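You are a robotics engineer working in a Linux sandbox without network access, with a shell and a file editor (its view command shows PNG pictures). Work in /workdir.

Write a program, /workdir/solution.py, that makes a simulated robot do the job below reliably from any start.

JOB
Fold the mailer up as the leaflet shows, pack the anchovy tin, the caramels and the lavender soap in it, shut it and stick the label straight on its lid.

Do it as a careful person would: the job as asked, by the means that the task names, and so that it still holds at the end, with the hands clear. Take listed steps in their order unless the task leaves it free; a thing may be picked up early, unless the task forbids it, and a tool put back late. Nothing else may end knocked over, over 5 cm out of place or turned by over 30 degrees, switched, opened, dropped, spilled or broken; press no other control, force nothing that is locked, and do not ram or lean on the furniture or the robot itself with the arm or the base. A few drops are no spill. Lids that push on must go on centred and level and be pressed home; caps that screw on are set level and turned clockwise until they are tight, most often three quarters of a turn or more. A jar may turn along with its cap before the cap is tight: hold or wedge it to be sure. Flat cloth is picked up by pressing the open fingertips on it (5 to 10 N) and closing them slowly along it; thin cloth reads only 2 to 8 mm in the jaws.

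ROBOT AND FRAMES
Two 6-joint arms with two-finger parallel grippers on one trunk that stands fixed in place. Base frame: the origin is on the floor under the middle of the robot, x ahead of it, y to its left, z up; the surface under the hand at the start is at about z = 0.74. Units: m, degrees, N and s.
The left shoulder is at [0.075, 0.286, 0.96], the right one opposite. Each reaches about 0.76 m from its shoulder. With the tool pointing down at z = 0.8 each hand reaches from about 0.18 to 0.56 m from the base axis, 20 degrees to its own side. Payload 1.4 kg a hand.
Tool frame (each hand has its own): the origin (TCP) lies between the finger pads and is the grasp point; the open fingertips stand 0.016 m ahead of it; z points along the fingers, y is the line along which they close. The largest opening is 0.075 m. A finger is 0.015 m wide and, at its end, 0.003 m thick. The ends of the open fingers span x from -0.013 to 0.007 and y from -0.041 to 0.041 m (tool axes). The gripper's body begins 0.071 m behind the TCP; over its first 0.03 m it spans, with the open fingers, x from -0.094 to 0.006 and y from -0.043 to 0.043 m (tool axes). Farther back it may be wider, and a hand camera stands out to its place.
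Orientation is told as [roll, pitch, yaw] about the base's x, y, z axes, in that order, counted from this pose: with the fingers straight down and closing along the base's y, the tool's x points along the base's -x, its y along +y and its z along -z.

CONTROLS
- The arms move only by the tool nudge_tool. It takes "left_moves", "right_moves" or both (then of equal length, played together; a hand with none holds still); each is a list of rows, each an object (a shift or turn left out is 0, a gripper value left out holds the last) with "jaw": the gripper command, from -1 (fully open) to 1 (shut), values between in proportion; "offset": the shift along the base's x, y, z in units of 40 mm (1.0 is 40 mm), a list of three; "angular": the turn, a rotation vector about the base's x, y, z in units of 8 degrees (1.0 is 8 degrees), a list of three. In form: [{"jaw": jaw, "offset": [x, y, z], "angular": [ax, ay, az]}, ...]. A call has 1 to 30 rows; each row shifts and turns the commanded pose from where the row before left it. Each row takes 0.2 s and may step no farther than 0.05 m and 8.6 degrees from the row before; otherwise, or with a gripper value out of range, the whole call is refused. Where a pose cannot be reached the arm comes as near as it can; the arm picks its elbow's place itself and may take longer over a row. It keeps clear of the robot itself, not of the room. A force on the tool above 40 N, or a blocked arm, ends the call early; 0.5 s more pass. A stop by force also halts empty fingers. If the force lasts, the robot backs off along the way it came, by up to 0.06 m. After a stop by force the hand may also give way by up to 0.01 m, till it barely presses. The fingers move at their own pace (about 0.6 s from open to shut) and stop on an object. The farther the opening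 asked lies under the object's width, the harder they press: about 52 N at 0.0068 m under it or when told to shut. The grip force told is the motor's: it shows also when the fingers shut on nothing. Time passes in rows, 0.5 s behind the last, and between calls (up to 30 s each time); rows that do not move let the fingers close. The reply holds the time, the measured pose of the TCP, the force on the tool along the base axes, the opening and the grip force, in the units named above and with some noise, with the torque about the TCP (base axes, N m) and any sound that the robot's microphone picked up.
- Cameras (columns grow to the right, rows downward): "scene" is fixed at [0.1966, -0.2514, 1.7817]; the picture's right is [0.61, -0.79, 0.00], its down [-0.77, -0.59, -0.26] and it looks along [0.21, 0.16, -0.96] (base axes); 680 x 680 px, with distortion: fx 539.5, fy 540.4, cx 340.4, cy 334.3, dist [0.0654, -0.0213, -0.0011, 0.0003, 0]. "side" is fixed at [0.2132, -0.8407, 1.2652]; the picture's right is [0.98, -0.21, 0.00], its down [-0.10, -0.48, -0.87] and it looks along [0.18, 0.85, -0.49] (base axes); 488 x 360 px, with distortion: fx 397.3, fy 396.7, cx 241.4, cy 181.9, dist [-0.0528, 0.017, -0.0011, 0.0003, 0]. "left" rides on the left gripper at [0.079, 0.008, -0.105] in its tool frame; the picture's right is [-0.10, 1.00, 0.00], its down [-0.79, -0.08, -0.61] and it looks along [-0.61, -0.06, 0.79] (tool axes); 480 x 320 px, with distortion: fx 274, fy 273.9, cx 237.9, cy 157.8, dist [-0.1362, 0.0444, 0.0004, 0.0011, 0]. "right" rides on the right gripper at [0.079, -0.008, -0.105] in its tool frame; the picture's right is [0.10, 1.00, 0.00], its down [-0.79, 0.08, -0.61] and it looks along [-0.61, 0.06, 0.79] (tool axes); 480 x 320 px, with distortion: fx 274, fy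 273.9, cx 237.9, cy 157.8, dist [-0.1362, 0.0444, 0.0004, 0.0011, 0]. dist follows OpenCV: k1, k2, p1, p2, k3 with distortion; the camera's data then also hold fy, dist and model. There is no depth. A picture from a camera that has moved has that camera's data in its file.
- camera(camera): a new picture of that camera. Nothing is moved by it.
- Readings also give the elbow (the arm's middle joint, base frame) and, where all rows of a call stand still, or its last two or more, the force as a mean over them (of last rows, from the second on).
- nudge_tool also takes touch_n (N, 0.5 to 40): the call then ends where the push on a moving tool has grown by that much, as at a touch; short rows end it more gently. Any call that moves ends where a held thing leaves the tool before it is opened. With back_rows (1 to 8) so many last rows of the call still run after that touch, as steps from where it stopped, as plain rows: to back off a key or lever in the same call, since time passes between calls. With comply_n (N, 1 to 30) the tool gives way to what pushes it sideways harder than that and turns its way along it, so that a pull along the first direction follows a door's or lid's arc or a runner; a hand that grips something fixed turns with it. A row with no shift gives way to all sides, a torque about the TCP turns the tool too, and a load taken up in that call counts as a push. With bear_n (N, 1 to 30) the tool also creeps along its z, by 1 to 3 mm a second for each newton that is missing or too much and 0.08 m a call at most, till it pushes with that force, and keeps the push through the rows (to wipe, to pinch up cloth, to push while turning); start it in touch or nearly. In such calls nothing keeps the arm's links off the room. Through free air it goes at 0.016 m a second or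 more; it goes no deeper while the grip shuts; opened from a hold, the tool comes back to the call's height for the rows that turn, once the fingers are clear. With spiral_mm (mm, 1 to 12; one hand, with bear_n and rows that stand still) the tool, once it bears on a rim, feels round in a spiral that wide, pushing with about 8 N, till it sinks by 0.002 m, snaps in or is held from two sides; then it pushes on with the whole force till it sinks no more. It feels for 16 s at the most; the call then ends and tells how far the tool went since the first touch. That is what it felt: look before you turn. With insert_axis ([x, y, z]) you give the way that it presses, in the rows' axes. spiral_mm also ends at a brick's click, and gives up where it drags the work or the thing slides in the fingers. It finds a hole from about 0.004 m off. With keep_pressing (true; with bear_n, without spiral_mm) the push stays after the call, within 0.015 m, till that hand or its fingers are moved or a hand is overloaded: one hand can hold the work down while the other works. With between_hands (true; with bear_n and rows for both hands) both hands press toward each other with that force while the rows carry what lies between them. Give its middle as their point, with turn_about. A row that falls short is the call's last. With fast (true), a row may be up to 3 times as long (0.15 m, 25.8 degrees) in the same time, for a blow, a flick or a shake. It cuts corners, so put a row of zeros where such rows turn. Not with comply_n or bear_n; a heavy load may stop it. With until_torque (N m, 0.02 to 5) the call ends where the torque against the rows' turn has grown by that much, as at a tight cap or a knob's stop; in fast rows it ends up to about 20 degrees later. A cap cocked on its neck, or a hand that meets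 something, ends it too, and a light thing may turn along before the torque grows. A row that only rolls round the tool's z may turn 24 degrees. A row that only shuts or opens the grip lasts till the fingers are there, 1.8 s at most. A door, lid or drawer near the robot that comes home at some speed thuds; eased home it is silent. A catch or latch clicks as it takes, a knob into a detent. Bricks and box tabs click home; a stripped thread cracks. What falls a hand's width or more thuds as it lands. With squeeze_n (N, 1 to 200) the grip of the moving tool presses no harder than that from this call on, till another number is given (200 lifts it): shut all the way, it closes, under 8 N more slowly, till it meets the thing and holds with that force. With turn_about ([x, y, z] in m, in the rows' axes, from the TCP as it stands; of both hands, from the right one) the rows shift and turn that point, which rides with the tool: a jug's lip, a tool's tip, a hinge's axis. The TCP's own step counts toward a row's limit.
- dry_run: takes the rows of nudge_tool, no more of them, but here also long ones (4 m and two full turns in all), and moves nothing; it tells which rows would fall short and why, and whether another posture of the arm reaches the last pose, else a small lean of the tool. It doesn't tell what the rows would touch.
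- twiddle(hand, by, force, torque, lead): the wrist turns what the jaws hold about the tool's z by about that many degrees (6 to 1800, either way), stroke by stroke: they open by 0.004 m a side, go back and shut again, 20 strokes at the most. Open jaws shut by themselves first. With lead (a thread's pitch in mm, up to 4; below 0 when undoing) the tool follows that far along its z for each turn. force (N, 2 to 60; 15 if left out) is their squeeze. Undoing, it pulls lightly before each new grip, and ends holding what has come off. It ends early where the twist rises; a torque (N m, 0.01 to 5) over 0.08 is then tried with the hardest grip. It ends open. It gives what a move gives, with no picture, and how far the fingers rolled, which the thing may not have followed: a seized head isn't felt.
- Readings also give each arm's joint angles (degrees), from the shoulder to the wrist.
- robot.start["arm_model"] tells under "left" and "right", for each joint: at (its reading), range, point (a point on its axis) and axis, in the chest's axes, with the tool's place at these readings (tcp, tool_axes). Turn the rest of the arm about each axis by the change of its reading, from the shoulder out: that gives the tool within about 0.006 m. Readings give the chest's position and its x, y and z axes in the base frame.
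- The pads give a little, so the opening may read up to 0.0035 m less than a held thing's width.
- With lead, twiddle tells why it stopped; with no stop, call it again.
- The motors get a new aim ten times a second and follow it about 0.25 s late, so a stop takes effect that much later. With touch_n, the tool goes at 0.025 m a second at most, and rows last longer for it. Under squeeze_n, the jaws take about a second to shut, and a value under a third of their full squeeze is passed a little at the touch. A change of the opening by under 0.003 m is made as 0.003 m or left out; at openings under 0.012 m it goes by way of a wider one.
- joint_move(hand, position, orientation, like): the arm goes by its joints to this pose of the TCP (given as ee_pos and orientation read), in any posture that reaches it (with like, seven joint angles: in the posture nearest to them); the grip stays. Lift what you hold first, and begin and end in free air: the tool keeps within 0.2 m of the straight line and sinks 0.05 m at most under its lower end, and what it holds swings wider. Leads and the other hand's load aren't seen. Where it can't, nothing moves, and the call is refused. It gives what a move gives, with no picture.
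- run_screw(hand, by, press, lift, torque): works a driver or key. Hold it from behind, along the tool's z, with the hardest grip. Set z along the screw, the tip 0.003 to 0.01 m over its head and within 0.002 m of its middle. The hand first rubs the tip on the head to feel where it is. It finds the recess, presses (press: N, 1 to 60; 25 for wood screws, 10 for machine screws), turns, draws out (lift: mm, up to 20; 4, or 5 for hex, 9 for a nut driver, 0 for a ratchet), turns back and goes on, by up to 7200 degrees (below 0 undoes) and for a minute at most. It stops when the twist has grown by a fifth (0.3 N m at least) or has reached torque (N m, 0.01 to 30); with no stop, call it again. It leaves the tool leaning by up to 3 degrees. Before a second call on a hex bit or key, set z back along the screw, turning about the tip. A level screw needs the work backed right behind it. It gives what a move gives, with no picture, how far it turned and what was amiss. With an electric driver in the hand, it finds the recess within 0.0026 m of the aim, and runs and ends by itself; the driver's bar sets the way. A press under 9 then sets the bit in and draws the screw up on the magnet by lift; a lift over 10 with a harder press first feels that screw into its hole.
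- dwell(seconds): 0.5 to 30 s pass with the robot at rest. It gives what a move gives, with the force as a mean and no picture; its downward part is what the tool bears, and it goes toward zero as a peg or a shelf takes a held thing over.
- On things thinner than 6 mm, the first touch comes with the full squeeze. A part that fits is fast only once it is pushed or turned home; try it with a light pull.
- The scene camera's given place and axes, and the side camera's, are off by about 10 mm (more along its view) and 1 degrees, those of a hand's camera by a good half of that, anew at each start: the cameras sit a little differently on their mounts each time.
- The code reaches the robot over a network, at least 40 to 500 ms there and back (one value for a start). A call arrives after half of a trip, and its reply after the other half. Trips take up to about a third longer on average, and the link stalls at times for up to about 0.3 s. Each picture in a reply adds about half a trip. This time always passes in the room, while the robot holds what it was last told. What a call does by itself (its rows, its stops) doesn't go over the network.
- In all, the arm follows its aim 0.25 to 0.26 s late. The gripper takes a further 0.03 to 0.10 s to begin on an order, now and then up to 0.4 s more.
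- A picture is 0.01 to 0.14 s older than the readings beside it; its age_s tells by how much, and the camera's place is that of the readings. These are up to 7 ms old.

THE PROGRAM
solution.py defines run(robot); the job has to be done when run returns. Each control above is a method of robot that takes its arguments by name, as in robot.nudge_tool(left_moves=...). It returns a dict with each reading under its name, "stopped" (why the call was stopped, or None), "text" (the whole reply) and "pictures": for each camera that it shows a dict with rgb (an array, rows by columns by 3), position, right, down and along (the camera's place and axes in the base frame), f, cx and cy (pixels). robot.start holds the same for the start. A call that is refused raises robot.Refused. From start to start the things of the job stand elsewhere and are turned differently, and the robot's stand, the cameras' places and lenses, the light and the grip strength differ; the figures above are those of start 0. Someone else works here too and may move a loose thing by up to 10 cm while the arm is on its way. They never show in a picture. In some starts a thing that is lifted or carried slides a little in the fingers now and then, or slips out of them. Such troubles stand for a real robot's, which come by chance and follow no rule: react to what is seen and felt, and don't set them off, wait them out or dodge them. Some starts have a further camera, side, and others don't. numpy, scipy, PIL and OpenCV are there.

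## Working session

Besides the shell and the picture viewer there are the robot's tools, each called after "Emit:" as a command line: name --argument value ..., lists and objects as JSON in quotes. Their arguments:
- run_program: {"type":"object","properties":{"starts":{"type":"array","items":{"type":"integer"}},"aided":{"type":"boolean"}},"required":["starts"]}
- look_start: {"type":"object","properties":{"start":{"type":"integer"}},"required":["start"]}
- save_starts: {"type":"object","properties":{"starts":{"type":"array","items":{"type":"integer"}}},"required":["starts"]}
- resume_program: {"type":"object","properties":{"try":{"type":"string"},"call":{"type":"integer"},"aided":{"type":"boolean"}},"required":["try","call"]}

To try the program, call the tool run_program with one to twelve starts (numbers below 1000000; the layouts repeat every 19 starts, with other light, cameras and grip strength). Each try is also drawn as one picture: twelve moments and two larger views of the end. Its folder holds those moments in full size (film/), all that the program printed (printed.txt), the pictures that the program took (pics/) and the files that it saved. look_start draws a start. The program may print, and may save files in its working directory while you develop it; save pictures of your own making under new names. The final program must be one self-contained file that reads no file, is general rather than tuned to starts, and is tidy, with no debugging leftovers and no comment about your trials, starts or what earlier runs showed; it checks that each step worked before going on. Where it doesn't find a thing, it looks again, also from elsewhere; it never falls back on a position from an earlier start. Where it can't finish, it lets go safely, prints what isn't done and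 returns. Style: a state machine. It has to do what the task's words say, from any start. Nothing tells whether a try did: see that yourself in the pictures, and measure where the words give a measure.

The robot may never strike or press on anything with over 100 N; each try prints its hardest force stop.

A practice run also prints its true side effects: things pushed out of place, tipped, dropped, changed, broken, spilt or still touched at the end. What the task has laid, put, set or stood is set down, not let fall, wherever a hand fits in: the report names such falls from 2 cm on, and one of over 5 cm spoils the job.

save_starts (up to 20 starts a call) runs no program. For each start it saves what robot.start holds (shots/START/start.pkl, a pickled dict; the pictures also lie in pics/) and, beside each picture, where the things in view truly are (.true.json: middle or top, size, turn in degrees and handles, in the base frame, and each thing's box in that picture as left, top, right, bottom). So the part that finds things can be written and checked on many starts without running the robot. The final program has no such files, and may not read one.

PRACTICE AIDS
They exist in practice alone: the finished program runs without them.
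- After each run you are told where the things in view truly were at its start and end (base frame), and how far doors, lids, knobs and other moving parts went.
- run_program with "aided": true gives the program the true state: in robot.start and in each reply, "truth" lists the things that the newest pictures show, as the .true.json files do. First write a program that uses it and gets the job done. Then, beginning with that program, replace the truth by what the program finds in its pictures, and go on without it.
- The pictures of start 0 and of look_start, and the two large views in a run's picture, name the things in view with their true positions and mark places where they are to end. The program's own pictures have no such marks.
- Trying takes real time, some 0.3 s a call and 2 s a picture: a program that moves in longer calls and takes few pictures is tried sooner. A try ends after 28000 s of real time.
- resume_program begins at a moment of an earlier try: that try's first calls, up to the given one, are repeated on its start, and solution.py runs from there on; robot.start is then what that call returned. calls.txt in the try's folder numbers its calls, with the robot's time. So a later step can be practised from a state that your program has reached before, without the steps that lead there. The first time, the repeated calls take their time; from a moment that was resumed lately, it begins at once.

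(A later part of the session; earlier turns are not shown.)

```bash
cd /workdir; ls; ls runs | tail -5; head -40 runs/028_start5/printed.txt | cut -c1-220
```

```text
dev
pics
runs
shots
solution.py
src
start0
024_start5
025_start5
026_start5
027_start5
028_start5
[29] see  |  | 377 -11 741 y-7 t0
[37] see  |  | 377 -11 742 y-7 t0
[39] down r [-133.9  -27.     1.2] miss [ 4.1  2.  -1.2] felt [ 0.6  0.1 -2.6] |  | 377 -11 742 y-7 t0
[42] edge r [-117.8  -24.6    1.3] miss [-3.  -0.4 -0.2] felt [ 5.5  0.1 -1.6] |  | 377 -11 742 y-7 t0
[44] swing 1 force 0.5 r [-117.3  -24.1    2.8] miss [-3.5 -1.   2.5] felt [ 5.5 -0.1  1.7] |  | 377 -11 742 y-7 t0
[45] swing 3 force 0.5 r [-88.1 -17.1  12.8] miss [-32.6  -8.1  -3.3] felt [0.9 0.2 0.9] |  | 377 -11 742 y-7 t0
[46] swing 4 force 0.5 r [-86.7 -15.4  16.5] miss [-33.9  -9.8  -2.8] felt [ 0.5 -0.2  1.7] |  | 377 -11 742 y-7 t0
[47] swing 7 force 1.0 r [-85.2 -13.7  25.3] miss [-34.7 -11.4  -3.6] felt [ 0.5 -0.4  1.6] |  | 377 -11 742 y-7 t0
[48] swing 9 force 0.6 r [-85.1 -14.   31.9] miss [-33.8 -11.1  -2.1] felt [ 0.6 -0.3  1.2] |  | 377 -11 742 y-7 t0
[49] swing 12 force 0.3 r [-85.2 -14.3  38.4] miss [-32.3 -10.8  -0.7] felt [ 0.5 -0.6  1.5] |  | 377 -11 742 y-7 t0
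[50] swing 14 force 0.0 r [-84.2 -15.3  45.1] miss [-31.4  -9.8   0.5] felt [ 0.6 -0.4  1.1] |  | 377 -11 742 y-7 t0
[51] swing 17 force 0.0 r [-79.5 -18.4  51.1] miss [-34.1  -6.8   2.2] felt [-0.2 -0.   2.1] |  | 377 -11 742 y-7 t0
[52] swing 19 force 0.0 r [-79.2 -18.3  51.4] miss [-32.   -6.9   9.6] felt [-0.1 -0.5  6.5] |  | 377 -11 742 y-7 t0
[53] swing 22 force 0.0 r [-76.2 -15.   60.2] miss [-32.1 -10.    7.3] felt [-0.1 -0.4  4.8] |  | 377 -11 742 y-7 t0
[55] swing 28 force 1.0 r [-71.  -15.6  76.7] miss [-29.1  -8.7   3.9] felt [-0.8 -0.9  6. ] |  | 377 -11 742 y-7 t0
[56] swing 33 force 0.5 r [-68.9 -16.5  87.6] miss [-21.1  -6.8   5.6] felt [-1.1 -1.3  6.4] |  | 377 -11 742 y-7 t0
[57] swing 39 force 0.1 r [-63.8 -16.9  98.5] miss [-14.2  -5.1   6.6] felt [-1.3 -1.7  6.7] |  | 377 -11 742 y-7 t0
[58] swing 45 force 0.0 r [-54.1 -16.7 108.8] miss [-10.2  -3.7   7.3] felt [-2.  -2.3  7.6] |  | 377 -11 742 y-7 t0
[59] swing 51 force 0.0 r [-43.9 -18.3 116.1] miss [-6.1 -0.4 10. ] felt [-2.  -2.3  6.9] |  | 377 -11 742 y-7 t0
[60] swing 56 force 0.1 r [-29.2 -15.  128.8] miss [-6.4 -3.7  8.1] felt [-2.1 -2.4  6.1] |  | 377 -11 742 y-7 t0
[61] swing 62 force 0.0 r [-15.2 -13.6 137.7] miss [-5.1 -5.1  8.5] felt [-1.9 -2.4  5.6] |  | 377 -11 742 y-7 t0
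[62] held r [-14.4 -13.3 138.5] miss [-5.9 -5.4  7.8] felt [-1.6 -2.2  5.1] |  | 377 -11 742 y-7 t0
[63] eased r [-87.6 -17.9  70.9] miss [-1.4 -0.8  9.5] felt [-1.9 -3.1  9.9] |  | 377 -11 742 y-7 t0
[67] over l [23.  19.1 29. ] miss [ 1.5  0.9 -0.2] felt [0.  0.5 0.7] |  | 377 -11 742 y-7 t0
[68] tipped r [-107.7  -13.9    4.1] miss [-5.9 -4.8  1.4] felt [-2.5 -3.1 10.7] |  | 379 -9 742 y-7 t0
[69] pressed r [-92.9 -13.7   7.7] miss [-18.7  -5.4   1.1] felt [-4.6 -6.2 20.3] |  | 379 -8 741 y-8 t0
[70] swing 24 force 2.5 r [-86.5  -7.6  14.9] miss [-23.6 -11.5  -2. ] felt [-5.4 -7.  19.9] |  | 379 -8 741 y-8 t0
[71] swing 28 force 0.8 r [-86.9 -10.3  15.3] miss [-21.4  -8.8   1.4] felt [-6.4 -7.1 19. ] |  | 379 -8 741 y-8 t0
[72] swing 32 force 0.0 r [-90.9 -15.   14.8] miss [-15.3  -4.    5.7] felt [-5.7 -6.3 18. ] |  | 379 -8 741 y-8 t0
[73] swing 36 force 0.0 r [-92.1 -17.3  15.7] miss [-11.8  -1.8   8.4] felt [-5.5 -6.3 18.6] |  | 379 -8 741 y-8 t0
[74] swing 40 force 0.0 r [-91.6 -16.8  19. ] miss [-9.7 -2.3  8.6] felt [-5.1 -6.2 17.9] |  | 379 -8 741 y-8 t0
[76] swing 48 force 2.5 r [-76.4  -7.4  34.2] miss [-19.5 -11.7  -0.6] felt [-5.  -6.5 17.3] |  | 379 -8 741 y-8 t0
[77] swing 55 force 1.0 r [-78.3 -12.1  33.5] miss [-11.4  -7.    5.2] felt [-5.  -6.  16.1] |  | 379 -8 741 y-8 t0
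[78] swing 62 force 0.4 r [-74.3 -13.6  37.1] miss [-8.7 -5.5  5.9] felt [-3.7 -4.5 12.2] |  | 379 -8 741 y-8 t0
[79] swing 70 force 0.0 r [-70.1 -14.3  38.5] miss [-6.7 -4.7  7.5] felt [-2.4 -3.3  8.3] |  | 379 -8 741 y-8 t0
[80] held r [-70.7 -14.2  38.9] miss [-6.1 -4.8  7.2] felt [-1.7 -2.6  6.6] |  | 379 -8 741 y-8 t0
[81] eased r [-99.  -16.7  16. ] miss [-4.8 -2.3  8.5] felt [-3.9 -5.4 16.8] |  | 379 -8 741 y-8 t0
[87] see  |  | 379 -8 741 y-8 t0
--- snapshot at call 87
```

```bash
cd /workdir; cat src/a_motion.py
```

```text
import numpy as np
import cv2
from scipy.optimize import least_squares
from scipy.spatial.transform import Rotation

HANDS = ("left", "right")
SIDE = {"left": 1.0, "right": -1.0}
TABLE = 0.74
OPEN, SHUT = -1.0, 1.0


class Trouble(Exception):
    """A step that could not be done."""


# ---------------------------------------------------------------- geometry

def unit(v):
    v = np.asarray(v, float)
    return v / np.linalg.norm(v)


def turn(v):
    """Rotation matrix of a rotation vector."""
    return cv2.Rodrigues(np.asarray(v, float))[0]


def rx(degrees):
    return turn([np.radians(degrees), 0, 0])


def ry(degrees):
    return turn([0, np.radians(degrees), 0])


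def rz(degrees):
    return turn([0, 0, np.radians(degrees)])


def frame(p=(0, 0, 0), R=np.eye(3)):
    T = np.eye(4)
    T[:3, :3] = R
    T[:3, 3] = p
    return T


def inverse(T):
    return frame(-T[:3, :3].T @ T[:3, 3], T[:3, :3].T)


def place(T, points):
    return np.asarray(points, float) @ T[:3, :3].T + T[:3, 3]


def gap(A, B):
    """Shift and rotation vector that lead from pose B to pose A."""
    R = A[:3, :3] @ B[:3, :3].T
    axis = np.array([R[2, 1] - R[1, 2], R[0, 2] - R[2, 0], R[1, 0] - R[0, 1]]) / 2
    sine = np.sqrt(axis @ axis)
    angle = np.arctan2(sine, (np.trace(R) - 1) / 2)
    if angle > 3.0:
        return np.r_[A[:3, 3] - B[:3, 3], Rotation.from_matrix(R).as_rotvec()]
    return np.r_[A[:3, 3] - B[:3, 3], axis * (angle / sine if sine > 1e-9 else 1.0)]


def moved(T, step):
    return frame(T[:3, 3] + step[:3], turn(step[3:]) @ T[:3, :3])


def shifted(T, shift):
    return frame(T[:3, 3] + shift, T[:3, :3])


def wrap(degrees, period=360.0):
    return (degrees + period / 2) % period - period / 2


def heading(T):
    return np.degrees(np.arctan2(T[1, 0], T[0, 0]))


def on_table(x, y, yaw):
    return frame([x, y, TABLE], rz(yaw))


DOWN = np.diag([-1.0, 1.0, -1.0])
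TIP = np.array([0.001, 0.0, 0.016])


def aim(yaw=0.0, ahead=0.0, leftward=0.0):
    """Tool axes: fingers down, turned by yaw, then swung so that they point ahead and to the left."""
    return turn(np.radians([leftward, -ahead, 0])) @ rz(yaw) @ DOWN


def tip_at(point, R, tip=TIP):
    """The tool pose that puts a point of the tool, by default its tip, on a point."""
    return frame(np.asarray(point, float) - R @ tip, R)


def line(A, B, step=0.03, swing=5.0):
    d = gap(B, A)
    n = int(max(1, np.ceil(np.linalg.norm(d[:3]) / step), np.ceil(np.degrees(np.linalg.norm(d[3:])) / swing)))
    a, b = place(A, TIP), place(B, TIP)
    return [tip_at(a + (b - a) * k / n, turn(d[3:] * k / n) @ A[:3, :3]) for k in range(1, n + 1)]


# ---------------------------------------------------------------- arms

JOINTS = [0, 1, 3, 4, 5, 6]
FRICTION = np.radians([0.35, 1.35, 1.15, 0.85, 0.8, 0.85])
SAG = np.radians([0.0, 0.0, 0.3, -0.1, 0.0, 0.0])
STIFFNESS = np.array([80.0, 80, 80, 10, 10, 10])
WRIST_SAG = np.radians([0, 0, 0, 1.0, 1.5, 0])
# Errors of an arm: joint zeros, gear ratios, give under weight, backlash, foot, camera mount.
ERROR_SIZES = np.r_[[0.03] * 6, [0.012] * 6, [0, 0.002, 0.003, 0.01, 0.01, 0], [0.002] * 6,
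                    [0.003] * 3, [0.006] * 3, [0.005] * 3, [0.01] * 3] + 1e-9


class Arm:
    """Kinematics of one arm, its calibration, and the state of its command."""

    contact = TIP

    def __init__(self, name, start):
        model, chest = start["arm_model"][name], np.array(start["chest position"])
        self.name = name
        self.zero = np.radians(model["at"])[JOINTS]
        self.limits = np.radians(model["range"])[JOINTS]
        self.points = np.array(model["point"])[JOINTS] + chest
        self.axes = np.array([unit(model["axis"][j]) for j in JOINTS])
        self.tool = frame(model["tcp"] + chest, Rotation.from_matrix(np.transpose(model["tool_axes"])).as_matrix())
        self.middle = np.radians([30, 35, 85, 55, 90, 0])
        self.errors = np.zeros(len(ERROR_SIZES))
        self.lead = np.c_[-SAG, FRICTION]
        self.doubt = np.tile(np.eye(2) * np.radians(0.4) ** 2, (6, 1, 1))
        self.read(start)
        self.restart()

    def chain(self, q):
        R, t = np.eye(3), np.zeros(3)
        points, axes = np.empty((6, 3)), np.empty((6, 3))
        for j in range(6):
            points[j], axes[j] = R @ self.points[j] + t, R @ self.axes[j]
            R = R @ turn(self.axes[j] * (q[j] - self.zero[j]))
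            t = points[j] - R @ self.points[j]
        return frame(t, R) @ self.tool, points, axes

    def jacobian(self, q):
        T, points, axes = self.chain(q)
        r = T[:3, 3] - points
        return T, np.vstack([(axes[:, [1, 2, 0]] * r[:, [2, 0, 1]] - axes[:, [2, 0, 1]] * r[:, [1, 2, 0]]).T, axes.T])

    def weight(self, q):
        """Rough torque of the arm's weight about each joint."""
        T, points, axes = self.chain(q)
        centres = np.vstack([points[0], (points[1:5] + points[2:6]) / 2, place(T, [-0.035, 0, -0.11])])
        masses = 9.81 * np.array([0, 1.4, 1.0, 0.45, 0.4, 0.7])
        moments = np.cumsum((centres * masses[:, None])[::-1], 0)[::-1] - points * np.cumsum(masses[::-1])[::-1, None]
        return axes[:, 1] * moments[:, 0] - axes[:, 0] * moments[:, 1]

    def joint_errors(self, errors, q, weight, play):
        return errors[:6] + errors[6:12] * (q - self.middle) + errors[12:18] * weight + errors[18:24] * play

    def true_pose(self, errors, q, weight, play):
        foot = frame(errors[24:27], turn(errors[27:30]))
        return foot @ self.chain(q + self.joint_errors(errors, q, weight, play))[0]

    def solve(self, T, q):
        """Joint readings, near q, at which the tool truly has the pose T; None if there are none."""
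        e = self.errors
        T = inverse(frame(e[24:27], turn(e[27:30]))) @ T
        scale = np.array([1, 1, 1, 0.2, 0.2, 0.2])
        q = q + self.joint_errors(e, q, self.weight(q), 0)
        for _ in range(30):
            now, J = self.jacobian(q)
            miss, J = gap(T, now) * scale, J * scale[:, None]
            if miss @ miss < 1e-9:
                return q - self.joint_errors(e, q - e[:6], self.weight(q), 0)
            dq = np.linalg.solve(J.T @ J + 1e-6 * np.eye(6), J.T @ miss)
            q = q + dq * min(1.0, 0.4 / np.abs(dq).max())
        return None

    def room(self, q):
        """Degrees left to the nearest joint limit, or to the stretched elbow."""
        if q is None:
            return -90.0
        return np.degrees(min((q - self.limits[:, 0]).min(), (self.limits[:, 1] - q).min(), q[2] - np.radians(28)))

    def read(self, reply):
        R = Rotation.from_euler("xyz", reply[self.name + "_orientation"], degrees=True).as_matrix() @ DOWN
        self.read_pose = frame(reply[self.name + "_ee_pos"], R)
        q = np.radians(reply[self.name + "_joint angles"])[JOINTS]
        T, J = self.jacobian(q)
        trust = np.array([10, 10, 10, 1, 1, 1.0])
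        J = J * trust[:, None]
        self.q = q + np.linalg.solve(J.T @ J + np.eye(6), J.T @ (gap(self.read_pose, T) * trust))
        self.opening = reply[self.name + "_opening"]
        self.force = np.array(reply[self.name + "_ft_force"])

    @property
    def pose(self):
        return self.true_pose(self.errors, self.q, self.weight(self.q), self.play)

    @property
    def tip(self):
        return place(self.pose, TIP)

    def restart(self):
        """Take the command to stand where the arm is."""
        self.command, self.goal_q = self.read_pose.copy(), self.q.copy()
        self.play, self.push, self.before = np.zeros(6), np.zeros(3), self.q.copy()
        self.goal = self.pose

    def wanted(self):
        return self.goal_q - self.errors[18:24] * self.play

    def order(self):
        """The command that leads the joints by their friction, their sag and the push that is asked."""
        q = self.wanted()
        lead = self.lead[:, 0] + self.play * self.lead[:, 1] - WRIST_SAG * self.weight(q)
        return self.chain(q + lead + self.levers(q).T @ self.push / STIFFNESS)[0]

    def levers(self, q):
        T, points, axes = self.chain(q)
        return np.cross(axes, place(T, self.contact) - points).T

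    def felt(self):
        """The force with which the tip pushes, from how far the joints are held back."""
        levers = self.levers(self.q)
        torque = (self.wanted() - self.q) * STIFFNESS + levers.T @ self.push
        trust = 1 / (FRICTION * STIFFNESS)
        return np.linalg.lstsq(levers.T * trust[:, None], torque * trust, rcond=None)[0]

    def plan(self, path, push=None):
        """The commands for a path of true poses; push is one force to ramp to, or one for each pose."""
        push = np.zeros(3) if push is None else np.asarray(push, float)
        pushes = push if push.ndim == 2 else np.linspace(self.push, push, len(path) + 1)[1:]
        joints, q = [], self.goal_q
        for T in path:
            q = self.solve(T, q)
            if self.room(q) < 1.5:
                raise Trouble(f"the {self.name} hand can't reach {np.round(T[:3, 3], 3)}")
            joints.append(q)
        commands = []
        for T, q, self.push in zip(path, joints, pushes):
            self.play = np.clip(self.play + (q - self.goal_q) / np.radians(0.15), -1, 1)
            self.goal, self.goal_q = T, q
            commands.append(self.order())
        return commands

    def learn(self):
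        """After a move in free air: refine by how much each joint has to be led."""
        miss, went = self.wanted() - self.q, self.q - self.before
        drift = np.radians(0.04 + 0.15 * min(1.0, np.abs(went).max() / 0.3)) ** 2
        for j in range(6):
            self.doubt[j] += np.eye(2) * drift
            sliding = went[j] * self.play[j] > np.radians(0.15)
            if abs(self.play[j]) > 0.9 and (sliding or miss[j] * self.play[j] > 0) and abs(miss[j]) < 0.05:
                row = np.array([1.0, self.play[j]])
                gain = self.doubt[j] @ row / (row @ self.doubt[j] @ row + np.radians(0.13) ** 2)
                self.lead[j] += gain * miss[j]
                self.doubt[j] -= np.outer(gain, row @ self.doubt[j])

    def correct(self):
        """The command that takes up what the joints still lack."""
        miss = self.wanted() - self.q
        self.play = np.where(np.abs(miss) > np.radians([0.1, 0.15, 0.15, 0.25, 0.25, 0.4]), np.sign(miss), self.play)
        return self.order()

    def miss(self):
        return gap(self.goal, self.pose)


class Hands:
    """Moves both arms along paths of true tool poses."""

    def __init__(self, robot):
        self.robot = robot
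        self.arms = {h: Arm(h, robot.start) for h in HANDS}
        self.reply = robot.start
        self.heard = ""

    def __getitem__(self, hand):
        return self.arms[hand]

    def call(self, tool, **arguments):
        reply = getattr(self.robot, tool)(**arguments)
        if "left_ee_pos" in reply:
            self.reply = reply
            self.heard += str(reply.get("sound", ""))
            for arm in self.arms.values():
                arm.read(reply)
        return reply

    def send(self, commands, jaws=None, free=False, **options):
        """Play lists of commands, one for each hand that moves; free says that they end in free air."""
        for h in commands:
            self[h].before = self[h].q.copy()
        count = max(len(c) for c in commands.values())
        rows = {h: [] for h in commands}
        for k in range(count):
            steps = {h: gap(c[min(k, len(c) - 1)], self[h].command) for h, c in commands.items()}
            parts = int(max(max(np.linalg.norm(s[:3]) / 0.048, np.linalg.norm(s[3:]) / 0.145) for s in steps.values())) + 1
            for h, s in steps.items():
                row = {"offset": (s[:3] / parts / 0.04).tolist(), "angular": (np.degrees(s[3:]) / parts / 8).tolist()}
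                if jaws and jaws.get(h) is not None:
                    row["jaw"] = float(jaws[h])
                rows[h] += [row] * parts
                self[h].command = moved(self[h].command, s)
        for k in range(0, len(next(iter(rows.values()))), 30):
            reply = self.call("nudge_tool", **{h + "_moves": r[k:k + 30] for h, r in rows.items()}, **options)
            if reply["stopped"]:
                for h in rows:
                    self[h].restart()
                return reply["stopped"]
            if "out of reach" in reply["text"]:
                for h in rows:
                    self[h].restart()
                raise Trouble("an arm fell short of its path")
        if free:
            for h in rows:
                self[h].learn()
        return None

    def follow(self, paths, jaws=None, rest=0, pushes=None, **options):
        commands = {h: self[h].plan(path, (pushes or {}).get(h)) for h, path in paths.items()}
        return self.send({h: c + c[-1:] * rest for h, c in commands.items()}, jaws, **options)

    def go(self, hand, *poses, step=0.03, jaw=None, rest=0, push=None, **options):
        """Straight lines through the poses."""
        path = [self[hand].goal]
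        for T in poses:
            path += line(path[-1], T, step)
        return self.follow({hand: path[1:]}, {hand: jaw}, rest, {hand: push}, **options)

    def press(self, hand, push, rows=3):
        """Stay, and push with this force."""
        return self.follow({hand: [self[hand].goal] * rows}, pushes={hand: push})

    def settle(self, hand, within=0.0012, tries=3):
        """In free air: correct the command till the tip is where it should be."""
        arm = self[hand]
        for _ in range(tries):
            miss = arm.miss()
            if np.linalg.norm(miss[:3]) < within and np.linalg.norm(miss[3:]) < 0.015:
                break
            self.send({hand: [arm.correct()] * 2}, free=True)

    def limber(self):
        """Rock all joints a little, to learn their friction."""
        middle = {h: self[h].goal_q.copy() for h in HANDS}
        for sign in (1, -1, 1, -1):
            paths = {}
            for h, arm in self.arms.items():
                end = middle[h] + sign * np.radians([2, 2, -2, 2, 2, 2])
                paths[h] = [arm.true_pose(arm.errors, q, arm.weight(q), 0) for q in np.linspace(arm.goal_q, end, 5)[1:]]
            self.follow(paths, rest=1, free=True)

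    def grip(self, hand, jaw, **options):
        return self.send({hand: [self[hand].command] * 2}, {hand: jaw}, **options)

    def picture(self, camera):
        return self.call("camera", camera=camera)["pictures"][camera]
```

```bash
cd /workdir; cat src/b_mailer.py; cat src/d_fold.py; cat solution.py; cat dev/aid.py
```

```text
# ---------------------------------------------------------------- the mailer
# Its own frame: origin under the middle of the floor panel, x toward the lid, y to the left, z up.

CARD = 0.0028
UP = np.array([0.0, 0.0, 1.0])


def mirrored(half):
    return half + [(x, -y) for x, y in half[::-1]]


def cut_blank():
    """Each panel as (parent, point on its crease, direction away from the crease, outline on the flat blank)."""
    notch = [(-120.8 + 11 * np.cos(a), 11 * np.sin(a)) for a in np.radians([22, 56, 90])]
    tuck = [(236.8, 81.5), (274, 81.5), (286, 77), (292.8, 62)]
    ear = [(61, 95), (61, 148), (103.5, 148), (117.8, 122.5), (119, 95)]
    wing = [(124, 87.5), (128, 100), (136.8, 112), (173.5, 140), (210.5, 140), (229.5, 87.5)]
    panels = {
        "floor": (None, (0, 0), (1, 0), mirrored([(-59, 98.3), (59, 98.3)])),
        "front": ("floor", (-59, 0), (-1, 0), mirrored(notch + [(-120.8, 95), (-59, 95)])),
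        "back": ("floor", (59, 0), (1, 0), mirrored([(59, 95), (122.2, 95)])),
        "lid": ("back", (122.2, 0), (1, 0), mirrored([(122.2, 87.5), (236.8, 87.5)])),
        "tuck": ("lid", (236.8, 0), (1, 0), mirrored(tuck)),
    }
    for hand, s in SIDE.items():
        sided = {
            "front ear": ("front", 95, [(-x, y) for x, y in ear]),
            "back ear": ("back", 95, ear),
            "wing": ("lid", 87.5, wing),
            "outer": ("floor", 98.3, [(-59.8, 98.3), (-59.8, 161.3), (59.8, 161.3), (59.8, 98.3)]),
            "top": (hand + " outer", 161.3, [(-56, 161.3), (-56, 168.2), (56, 168.2), (56, 161.3)]),
            "inner": (hand + " top", 168.2, [(-56, 168.2), (-53, 227), (53, 227), (56, 168.2)]),
        }
        for name, (parent, crease, outline) in sided.items():
            panels[f"{hand} {name}"] = (parent, (0, s * crease), (0, s), [(x, s * y) for x, y in outline])
    return {name: (parent, np.r_[np.array(point) / 1000, CARD / 2], np.r_[out, 0.0], np.array(outline) / 1000)
            for name, (parent, point, out, outline) in panels.items()}


PANELS = cut_blank()


def folded(angles):
    """For each panel, the pose that takes points of the flat blank to their folded place."""
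    poses = {None: np.eye(4)}
    for name, (parent, point, out, _) in PANELS.items():
        R = turn(np.array([out[1], -out[0], 0]) * np.radians(angles.get(name, 0.0)))
        poses[name] = poses[parent] @ frame(point - R @ point, R)
    return poses


# ---------------------------------------------------------------- folding

AHEAD, LEFT = np.array([1.0, 0.0, 0.0]), np.array([0.0, 1.0, 0.0])
SPINE = np.array([0.007, 0.0, 0.016])  # the end of the fingers' straight edge


PRY_OPENING = 0.075


def jaws_at(opening):
    return 1 - 2 * opening / 0.075


def pad(R, facing, opening=PRY_OPENING):
    """The inner corner of that fingertip whose pad faces the given way."""
    return TIP - np.array([0, opening / 2, 0]) * np.sign(R[:, 1] @ facing)


def on_panel(panel, angles, x, y, off=0.0):
    """Where a point of a panel's outer face lies, or a point this far off it."""
    return place(folded(angles)[panel], [x, y, -off])


def behind_edge(T, edge, R, tip, depth):
    """The tool pose in which a finger lies against an edge of the panel T and reaches behind it."""
    along = R[:, 2] - max(0.0, R[:, 2] @ T[:3, 2]) * T[:3, 2]
    return tip_at(place(T, edge) + depth * unit(along), R, tip)


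class Folder:
    """The moves that fold the mailer; all places are in the mailer's frame."""

    def __init__(self, hands):
        self.hands = hands
        self.box = np.eye(4)
        self.angles = {}

    def at(self, point, R, tip=TIP):
        return self.box @ tip_at(point, R, tip)

    def way(self, vector):
        return self.box[:3, :3] @ np.asarray(vector, float)

    def rise(self, hand, height):
        goal = self.hands[hand].goal
        self.hands.go(hand, shifted(goal, UP * max(0.0, TABLE + height - place(goal, TIP)[2])))

    def travel(self, hand, pose, height, jaw=None):
        """To a pose, by way of a height over the table."""
        self.rise(hand, height)
        above = shifted(pose, UP * max(0.0, TABLE + height - place(pose, TIP)[2]))
        self.hands.go(hand, above, pose, jaw=jaw, rest=1, free=True)

    def park(self, hand, height=0.12):
        s = SIDE[hand]
        self.travel(hand, tip_at([0.33, s * 0.25, TABLE + height], aim(0, 5, 0)), height)

    def hold(self, hand, x, y, R, force=20.0, height=0.08):
        """Press the mailer down with the shut fingers."""
        self.travel(hand, self.at([x, y, 0.015], R), height, SHUT)
        self.bear(hand, x, y, R, force)

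    def bear(self, hand, x, y, R, force):
        self.hands.go(hand, self.at([x, y, CARD], R), step=0.005, push=-3 * UP)
        self.hands.press(hand, -force * UP)

    def let_go(self, hand, height=0.08):
        """Ease the push, and draw the fingers back along their length."""
        arm = self.hands[hand]
        self.hands.press(hand, -2 * UP)
        here = arm.pose
        back = -here[:3, 2] / max(0.5, -here[2, 2])
        self.hands.go(hand, shifted(here, 0.012 * UP), step=0.006)
        self.hands.go(hand, shifted(here, 0.012 * UP + (height - 0.012) * back))

    def reach_edge(self, hand, edge, inward, R, force):
        """Set an open finger on the table beside a flat panel and push its pad against the cut edge.

        Gives the height at which the fingertip reads there.
        """
        arm, go = self.hands[hand], self.hands.go
        arm.contact = tip = pad(R, inward)
        go(hand, self.at(edge - 0.011 * inward + 0.008 * UP, R, tip), step=0.008, rest=1, free=True)
        go(hand, self.at(edge - 0.009 * inward, R, tip), step=0.003, push=-2.5 * UP, rest=1)
        ground = np.clip(place(arm.pose, tip)[2] - TABLE, -0.003, 0.004)
        self.trace("down", hand, tip)
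        go(hand, self.at(edge - 0.008 * inward + ground * UP, R, tip), push=-1.0 * UP)
        go(hand, self.at(edge + ground * UP, R, tip), step=0.002, push=self.way(3 * inward - 1.0 * UP))
        self.hands.press(hand, self.way(force * inward - 1.5 * UP))
        self.trace("edge", hand, tip)
        return ground

    def swing(self, hand, crease, goal, station, force=0.0, most=10.0, step=6.0, gain=150.0, rows=3):
        """Turn a crease to an angle; station(angle) gives the pose, the way the panel moves and a further push.

        The push that the crease needs is found on the way, from how far the fingertip trails.
        """
        arm, start = self.hands[hand], self.angles.get(crease, 0.0)
        marks = np.linspace(start, goal, int(abs(goal - start) / step) + 2)
        for last, mark in zip(marks, marks[1:]):
            poses, normals, pushes = zip(*[station(a) for a in np.linspace(last, mark, rows + 1)[1:]])
            self.angles[crease] = mark
            self.hands.follow({hand: [self.box @ T for T in poses]},
                              pushes={hand: [self.way(p + force * n) for p, n in zip(pushes, normals)]})
            lag = (place(arm.goal, arm.contact) - place(arm.pose, arm.contact)) @ self.way(normals[-1])
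            self.trace(f"swing {mark:.0f} force {force:.1f}", hand, arm.contact)
            force = np.clip(force + gain * lag, 0.0, most)
        return force

    def set_crease(self, hand, crease, station, force, seconds=8.0):
        """Hold a fold till it has set, and ease it back to where it will rest."""
        fold = self.angles[crease]
        self.hands.call("dwell", seconds=seconds)
        self.trace("held", hand, self.hands[hand].contact)
        rest = 0.62 * (fold - 5)
        angles = np.linspace(fold, rest - 4, int((fold - rest) / 6) + 2)[1:]
        poses, normals, _ = zip(*[station(a) for a in angles])
        self.angles[crease] = rest
        self.hands.follow({hand: [self.box @ T for T in poses]}, pushes={hand: [
            self.way(n) * force * max(0.0, (a - rest) / (fold - rest) - 0.3) for a, n in zip(angles, normals)]})
        self.trace("eased", hand, self.hands[hand].contact)

    def leave(self, hand, away, distance=0.04):
        """Move off a panel, and back along the fingers."""
        arm = self.hands[hand]
        off = shifted(arm.goal, self.way(away))
        self.hands.go(hand, off, shifted(off, -distance * off[:3, 2]), step=0.015)
        arm.contact = TIP

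    # ------------------------------------------------------------ front and back

    def crease_walls(self, back=62.0, front=70.0):
        """Crease the back wall by lifting all that lies before it, and the front wall on the way down."""
        edge, ground = np.array([-0.1208, -0.025, 0.0]), 0.0

        def lifting(a):
            T = inverse(folded({"back": a})["back"])
            R = aim(88, np.interp(a, [15, 45], [5, 24]), np.interp(a, [20, 50], [8, 24]))
            pose = behind_edge(T, edge, R, pad(R, AHEAD), np.interp(a, [20, 50], [-ground, 0.016]))
            return pose, T[:3, 2], T[:3, 0] * np.interp(a, [20, 35, 60], [6, 3, 0])

        def resting(a):
            T = inverse(folded({"back": a})["back"])
            R = aim(88, 24, 24)
            return behind_edge(T, edge, R, pad(R, AHEAD), 0.016), T[:3, 2], np.zeros(3)

        self.travel("right", self.box @ shifted(lifting(0)[0], [-0.012, 0, 0.03]), 0.06, OPEN)
        self.hold("left", 0.092, 0.015, aim(-72, -5, -38), 18)
        self.look()
        self.lifted = True
        ground = self.reach_edge("right", edge, AHEAD, lifting(0)[0][:3, :3], 6)
        self.hands.press("right", self.way(6 * AHEAD + 0.5 * UP), 5)
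        self.swing("right", "back", 4, lifting, 0.5, gain=0, step=2, rows=6)
        self.swing("right", "back", 22, lifting, 1.0, most=3, step=3, gain=50, rows=6)
        self.hands.press("left", -12 * UP)
        force = self.swing("right", "back", back, lifting, 1.0, most=3, step=6, gain=50, rows=5)
        self.set_crease("right", "back", resting, force, 6)

        rest = self.angles["back"]
        self.let_go("left", 0.06)

        def on_floor(a):
            R = aim(np.interp(a, [10, 35], [-20, -65]), 0, -32)
            return self.at(place(inverse(folded({"back": a})["back"]), [0.015, 0.02, CARD + 0.001]), R)

        self.hands.go("left", shifted(on_floor(rest), 0.02 * UP), on_floor(rest), step=0.015, rest=1)
        self.trace("over", "left")
        down = np.linspace(rest, 7, 12)
        self.hands.follow({"left": [on_floor(a) for a in down], "right": [self.box @ resting(a - 1)[0] for a in down]})
        self.trace("tipped", "right", self.hands["right"].contact)
        self.lifted, self.angles["front"] = False, 20.0
        station = self.front_station(edge[1])
        pose, normal, push = station(20)
        self.hands.follow({"left": line(on_floor(7), on_floor(0), 0.0012), "right": [self.box @ pose] * 5},
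                          pushes={"left": -22 * UP, "right": self.way(push + 2 * normal)})
        self.trace("pressed", "right", self.hands["right"].contact)
        self.swing("right", "front", 40, station, 2.5, most=8, step=5, gain=150)
        self.hands.press("left", -15 * UP)
        force = self.swing("right", "front", front, station, 2.5, most=5, step=8, gain=100)
        self.set_crease("right", "front", station, force, 5)
        self.leave("right", [-0.008, 0, 0], 0.03)
        self.let_go("left")

    def front_station(self, y, along=3.0):
        def station(a):
            T = folded({"front": a})["front"]
            R = aim(88, np.interp(a, [60, 110, 150], [24, 5, 0]), 24)
            return (behind_edge(T, [-0.1208, y, 0], R, pad(R, AHEAD), 0.015), T[:3, 2],
                    T[:3, 0] * np.interp(a, [25, 55], [along, 0]))
        return station

    def overfold_front(self, fold):
        station = self.front_station(-0.045, 1.5)
        rest = self.angles["front"]
        self.hold("left", 0.015, 0.075, aim(-50, 0, -35), 18, 0.10)
        start = self.box @ shifted(station(rest)[0], [-0.012, 0, 0])
        self.travel("right", start, 0.09, jaws_at(PRY_OPENING))
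        self.hands["right"].contact = pad(station(rest)[0][:3, :3], AHEAD)
        force = self.swing("right", "front", fold, station, 1.0, most=5, step=10, gain=100)
        self.set_crease("right", "front", station, force)
        self.leave("right", [-0.012, 0, 0])
        self.let_go("left")

    def overfold_back(self, fold):
        """Push the back wall over by the left wing of the lid."""
        def station(a):
            T = folded({"back": a})["back"]
            R = aim(40, np.interp(a, [35, 70], [10, 0]), np.interp(a, [60, 110], [-58, -45]))
            return behind_edge(T, [0.18, 0.14, 0], R, SPINE, 0.025), T[:3, 2], np.zeros(3)

        rest = self.angles["back"]
        self.hands.go("left", tip_at([0.33, 0.25, TABLE + 0.1], aim(0, 10, -20)))
        if fold < 110:
            self.hold("right", -0.02, -0.04, aim(90, 10, 25), 15, 0.10)
        else:
            self.hold("right", -0.01, -0.15, aim(-30, 10, 30), 20, 0.10)
        start = station(rest - 7)[0]
        self.travel("left", self.box @ shifted(start, -0.05 * start[:3, 2]), 0.12, SHUT)
        self.hands.go("left", self.box @ start, step=0.015, rest=1, free=True)
        self.trace("behind", "left", SPINE)
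        self.hands["left"].contact = SPINE
        force = self.swing("left", "back", fold, station, 0.5, most=3, step=8, gain=60)
        self.set_crease("left", "back", station, force)
        pose, normal, _ = station(self.angles["back"] - 6)
        self.hands.go("left", self.box @ tip_at(place(pose, TIP) + 0.05 * LEFT, aim(40, 10, -50)))
        self.hands["left"].contact = TIP
        self.let_go("right")

    lifted = False

    def look(self):
        pass

    def trace(self, text, hand=None, tip=TIP):
        pass
import sys; sys.path.insert(0,'/workdir/dev')
from aid import *
def run(robot):
    f,hs,spy=resume(robot,17,24)
    try:
        f.let_go('left');f.look()
        f.crease_walls();f.look();keep(f)
        if f.angles['front']<20: return
        f.overfold_front(140);f.look();keep(f)
        f.overfold_back(100);f.look();keep(f)
        f.overfold_back(145);f.look();keep(f)
    except Trouble as e: print('TROUBLE',e)
    finally: spy.save()
from devrun import *
from sol import *
NAMES={'mailer front wall':'front','mailer back wall':'back','mailer lid':'lid','mailer tuck flap':'tuck'}
for h in HANDS:
    NAMES.update({f'mailer {h} front ear':f'{h} front ear',f'mailer {h} back ear':f'{h} back ear',f'mailer {h} lid wing':f'{h} wing',f'mailer {h} outer wall':f'{h} outer',f'mailer {h} wall top':f'{h} top',f'mailer {h} inner wall':f'{h} inner'})
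def _trace(self,text,hand=None,tip=TIP):
    spy=self.hands.robot;s=''
    if hand:
        a=self.hands[hand];I=inverse(self.box)
        s=f"{hand[0]} {place(I@a.pose,tip)*1e3} miss {(place(I@a.goal,tip)-place(I@a.pose,tip))*1e3} felt {I[:3,:3]@a.felt()}"
    print(f"[{spy.n}] {text} {s} | {spy.angles()} | {spy.box()}")
Folder.trace=_trace
def see(f,cams=('scene','side')):
    spy=f.hands.robot
    for c in cams: f.hands.picture(c)
    m=spy.truth['mailer'];f.box=on_table(*m['centre'][:2],m['yaw']+90)
    f.angles={NAMES[n]:t['now'] for n,t in spy.truth.items() if n in NAMES};f.trace('see')
def resume(robot,run,n):
    o=restore(run,n);spy=Spy(robot,n)
    f,tr=o if isinstance(o,tuple) else (Folder(o),{})
    f.hands.robot=spy;spy.truth={**tr,**spy.truth}
    return f,f.hands,spy
def keep(f): snap((f,f.hands.robot.truth),f.hands)
def _look(self):
    keep_=dict(self.angles);see(self);self.angles={**keep_,**self.angles}
Folder.look=_look
```

```bash
cd /workdir; cat runs/027_start5/solution.py; head -50 runs/027_start5/printed.txt | cut -c1-200; cat dev/devrun.py; sed -n 25,50p runs/028_start5/calls.txt | cut -c1-200
```

```text
import sys; sys.path.insert(0,'/workdir/dev')
from aid import *
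def run(robot):
    f,hs,spy=resume(robot,17,24);arm=hs['right'];go=hs.go;h='right'
    try:
        f.let_go('left');f.look()
        f.travel(h,f.at([-0.135,-0.025,0.03],aim(90,5,5),pad(aim(90,5,5),AHEAD)),0.06,OPEN)
        f.hold('left',0.025,0.03,aim(-20,0,-30),20);f.look()
        keep(f)
        for ah,le,down,along,w in ((5,10,3,6,.075),(5,8,1,6,.075),(5,0,3,6,.075),(5,0,1,6,.075),(5,-8,3,6,.075),(3,0,6,6,.075),(5,10,6,6,.075),(12,0,3,6,.075),(20,0,3,6,.075),(5,20,3,6,.075),(5,0,3,3.5,.075),(10,0,3,6,0),(18,0,3,6,0),(5,0,3,10,.075)):
            m=spy.truth['mailer'];f.box=on_table(*m['centre'][:2],m['yaw']+90);I=inverse(f.box)
            R=aim(90,ah,le);tip=pad(R,AHEAD,w) if w else pad(R,-AHEAD,0.006);arm.contact=tip;edge=np.array([-0.1208,-0.03,0])
            go(h,f.at(edge-0.010*AHEAD+0.02*UP,R,tip),f.at(edge-0.010*AHEAD+0.008*UP,R,tip),step=0.01,jaw=jaws_at(w),rest=2,free=True)
            go(h,f.at(edge-0.008*AHEAD,R,tip),step=0.003,push=-1*UP)
            go(h,f.at(edge+0.0005*UP,R,tip),step=0.002,push=f.way(3*AHEAD-0.5*UP))
            hs.press(h,f.way(2*AHEAD-down*UP));hs.press(h,f.way(along*AHEAD-down*UP))
            out=['%.1f %.1f'%tuple(place(I@arm.pose,tip)[[0,2]]*1e3)]
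            hs.press(h,f.way(along*AHEAD+0.5*UP),5);out.append('%.1f %.1f'%tuple(place(I@arm.pose,tip)[[0,2]]*1e3))
            last=0
            for z in (0.003,0.007,0.012):
                hs.follow({h:[f.at(edge+k*UP,R,tip) for k in np.linspace(last,z,5)[1:]]},pushes={h:f.way(along*AHEAD+(0.5+z*100)*UP)});last=z
                p=place(I@arm.pose,tip)*1e3;out.append('%.1f %.1f FW%.1f'%(p[0],p[2],spy.truth['mailer front wall']['now']))
                if p[0]>-108: break
            print((ah,le,down,along,w),' | '.join(out))
            go(h,f.at(edge-0.015*AHEAD+0.018*UP,R,tip),step=0.005)
    except Trouble as e: print('TROUBLE',e)
    finally: spy.save()
[29] see  |  | 377 -11 741 y-7 t0
[37] see  |  | 377 -11 741 y-7 t0
--- snapshot at call 37
(5, 10, 3, 6, 0.075) -118.0 1.2 | -117.9 1.4 | -117.8 1.9 FW0.1 | -117.7 4.3 FW2.2 | -117.6 8.5 FW6.0
(5, 8, 1, 6, 0.075) -117.9 1.3 | -117.8 1.4 | -117.6 1.9 FW0.2 | -117.5 4.5 FW2.8 | -117.3 9.2 FW6.7
(5, 0, 3, 6, 0.075) -118.0 0.4 | -117.8 0.6 | -117.6 2.4 FW1.6 | -117.7 4.9 FW3.7 | -117.2 9.1 FW7.5
(5, 0, 1, 6, 0.075) -117.8 0.6 | -117.6 0.6 | -117.4 1.9 FW0.9 | -117.2 3.5 FW2.3 | -117.0 8.8 FW7.0
   [82] >> right hand out of reach, approached as far as the arm can: row 3 (row 3: the arm would meet the other arm; short by 0.007 m and 2.0 degrees)
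TROUBLE an arm fell short of its path
"""Development harness: loads src/*.py into one namespace, logs calls, snapshots for resuming."""
import glob, pickle, sys, types, os, numpy as np
def load_src():
    if 'sol' in sys.modules: return sys.modules['sol']
    m=types.ModuleType('sol');sys.modules['sol']=m
    for f in sorted(glob.glob('/workdir/src/*.py')):
        exec(compile(open(f).read(),f,'exec'),m.__dict__)
    return m
S=load_src()
np.set_printoptions(precision=1,suppress=True,linewidth=200)
class Spy:
    """Wraps the robot: counts calls, keeps truth, logs."""
    def __init__(s,robot,n=0):
        s._r=robot;s.start=robot.start;s.Refused=robot.Refused;s.n=n;s.log=[];s.truth={t['name']:t for t in robot.start.get('truth',[])};s.fresh=set(s.truth);s.hook=None
    def __getattr__(s,name):
        def f(**kw):
            r=getattr(s._r,name)(**kw);s.n+=1
            for t in r.get('truth',[]): s.truth[t['name']]=t
            s.fresh={t['name'] for t in r.get('truth',[])}
            s.log.append(dict(n=s.n,name=name,kw=kw,r=r,extra=s.hook() if s.hook else None))
            if r.get('stopped'): print(f'   [{s.n}] STOPPED',r['stopped'])
            for l in r['text'].split('\n'):
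                if l.split(':')[0] in ('sound','heard','sounds','note') or 'short' in l: print(f'   [{s.n}] >>',l[:200])
            return r
        return f
    def angles(s):
        ab=lambda n:''.join(w[0] for w in n.split()[1:]).upper()
        return ' '.join(f"{ab(n)}={t['now']:.0f}{'' if n in s.fresh else '?'}" for n,t in sorted(s.truth.items()) if 'now' in t and abs(t['now'])>0.5)
    def box(s):
        m=s.truth.get('mailer');return m and '%.0f %.0f %.0f y%.0f t%.0f'%(*np.array(m['centre'])*1e3,m['yaw']+90,m['tilt'])
    def save(s): pickle.dump(s.log,open('log.pkl','wb'))
def snap(obj,hands):
    spy=hands.robot;hands.robot=None
    pickle.dump(obj,open(f'ctx_{spy.n}.pkl','wb'));hands.robot=spy
    print(f'--- snapshot at call {spy.n}')
def restore(run,n):
    return pickle.load(open(glob.glob(f'/workdir/runs/{run:03d}_*')[0]+f'/ctx_{n}.pkl','rb'))
def show(hs,h,msg='',B=None):
    a=hs[h];B=np.eye(4) if B is None else B
    tip=S.place(S.inverse(B),a.tip)*1e3;m=a.miss()
    print(f"[{hs.robot.n}] {msg} {h[0]} tip {tip} miss {B[:3,:3].T@m[:3]*1e3} felt {B[:3,:3].T@a.felt()} | {hs.robot.angles()} | {hs.robot.box()}")
25 46.4 s nudge_tool
26 47.7 s nudge_tool
27 49.1 s nudge_tool
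28 49.3 s camera
29 49.7 s camera
30 50.7 s nudge_tool
31 52.3 s nudge_tool
32 53.2 s nudge_tool
33 57.4 s nudge_tool
34 58.7 s nudge_tool
35 60.0 s nudge_tool
36 60.3 s camera
37 60.6 s camera
38 62.3 s nudge_tool
39 63.8 s nudge_tool
40 64.8 s nudge_tool
41 66.3 s nudge_tool
42 67.7 s nudge_tool
43 69.4 s nudge_tool
44 71.4 s nudge_tool
45 73.3 s nudge_tool
46 75.3 s nudge_tool
47 77.2 s nudge_tool
48 79.2 s nudge_tool
49 81.1 s nudge_tool
50 83.1 s nudge_tool
```

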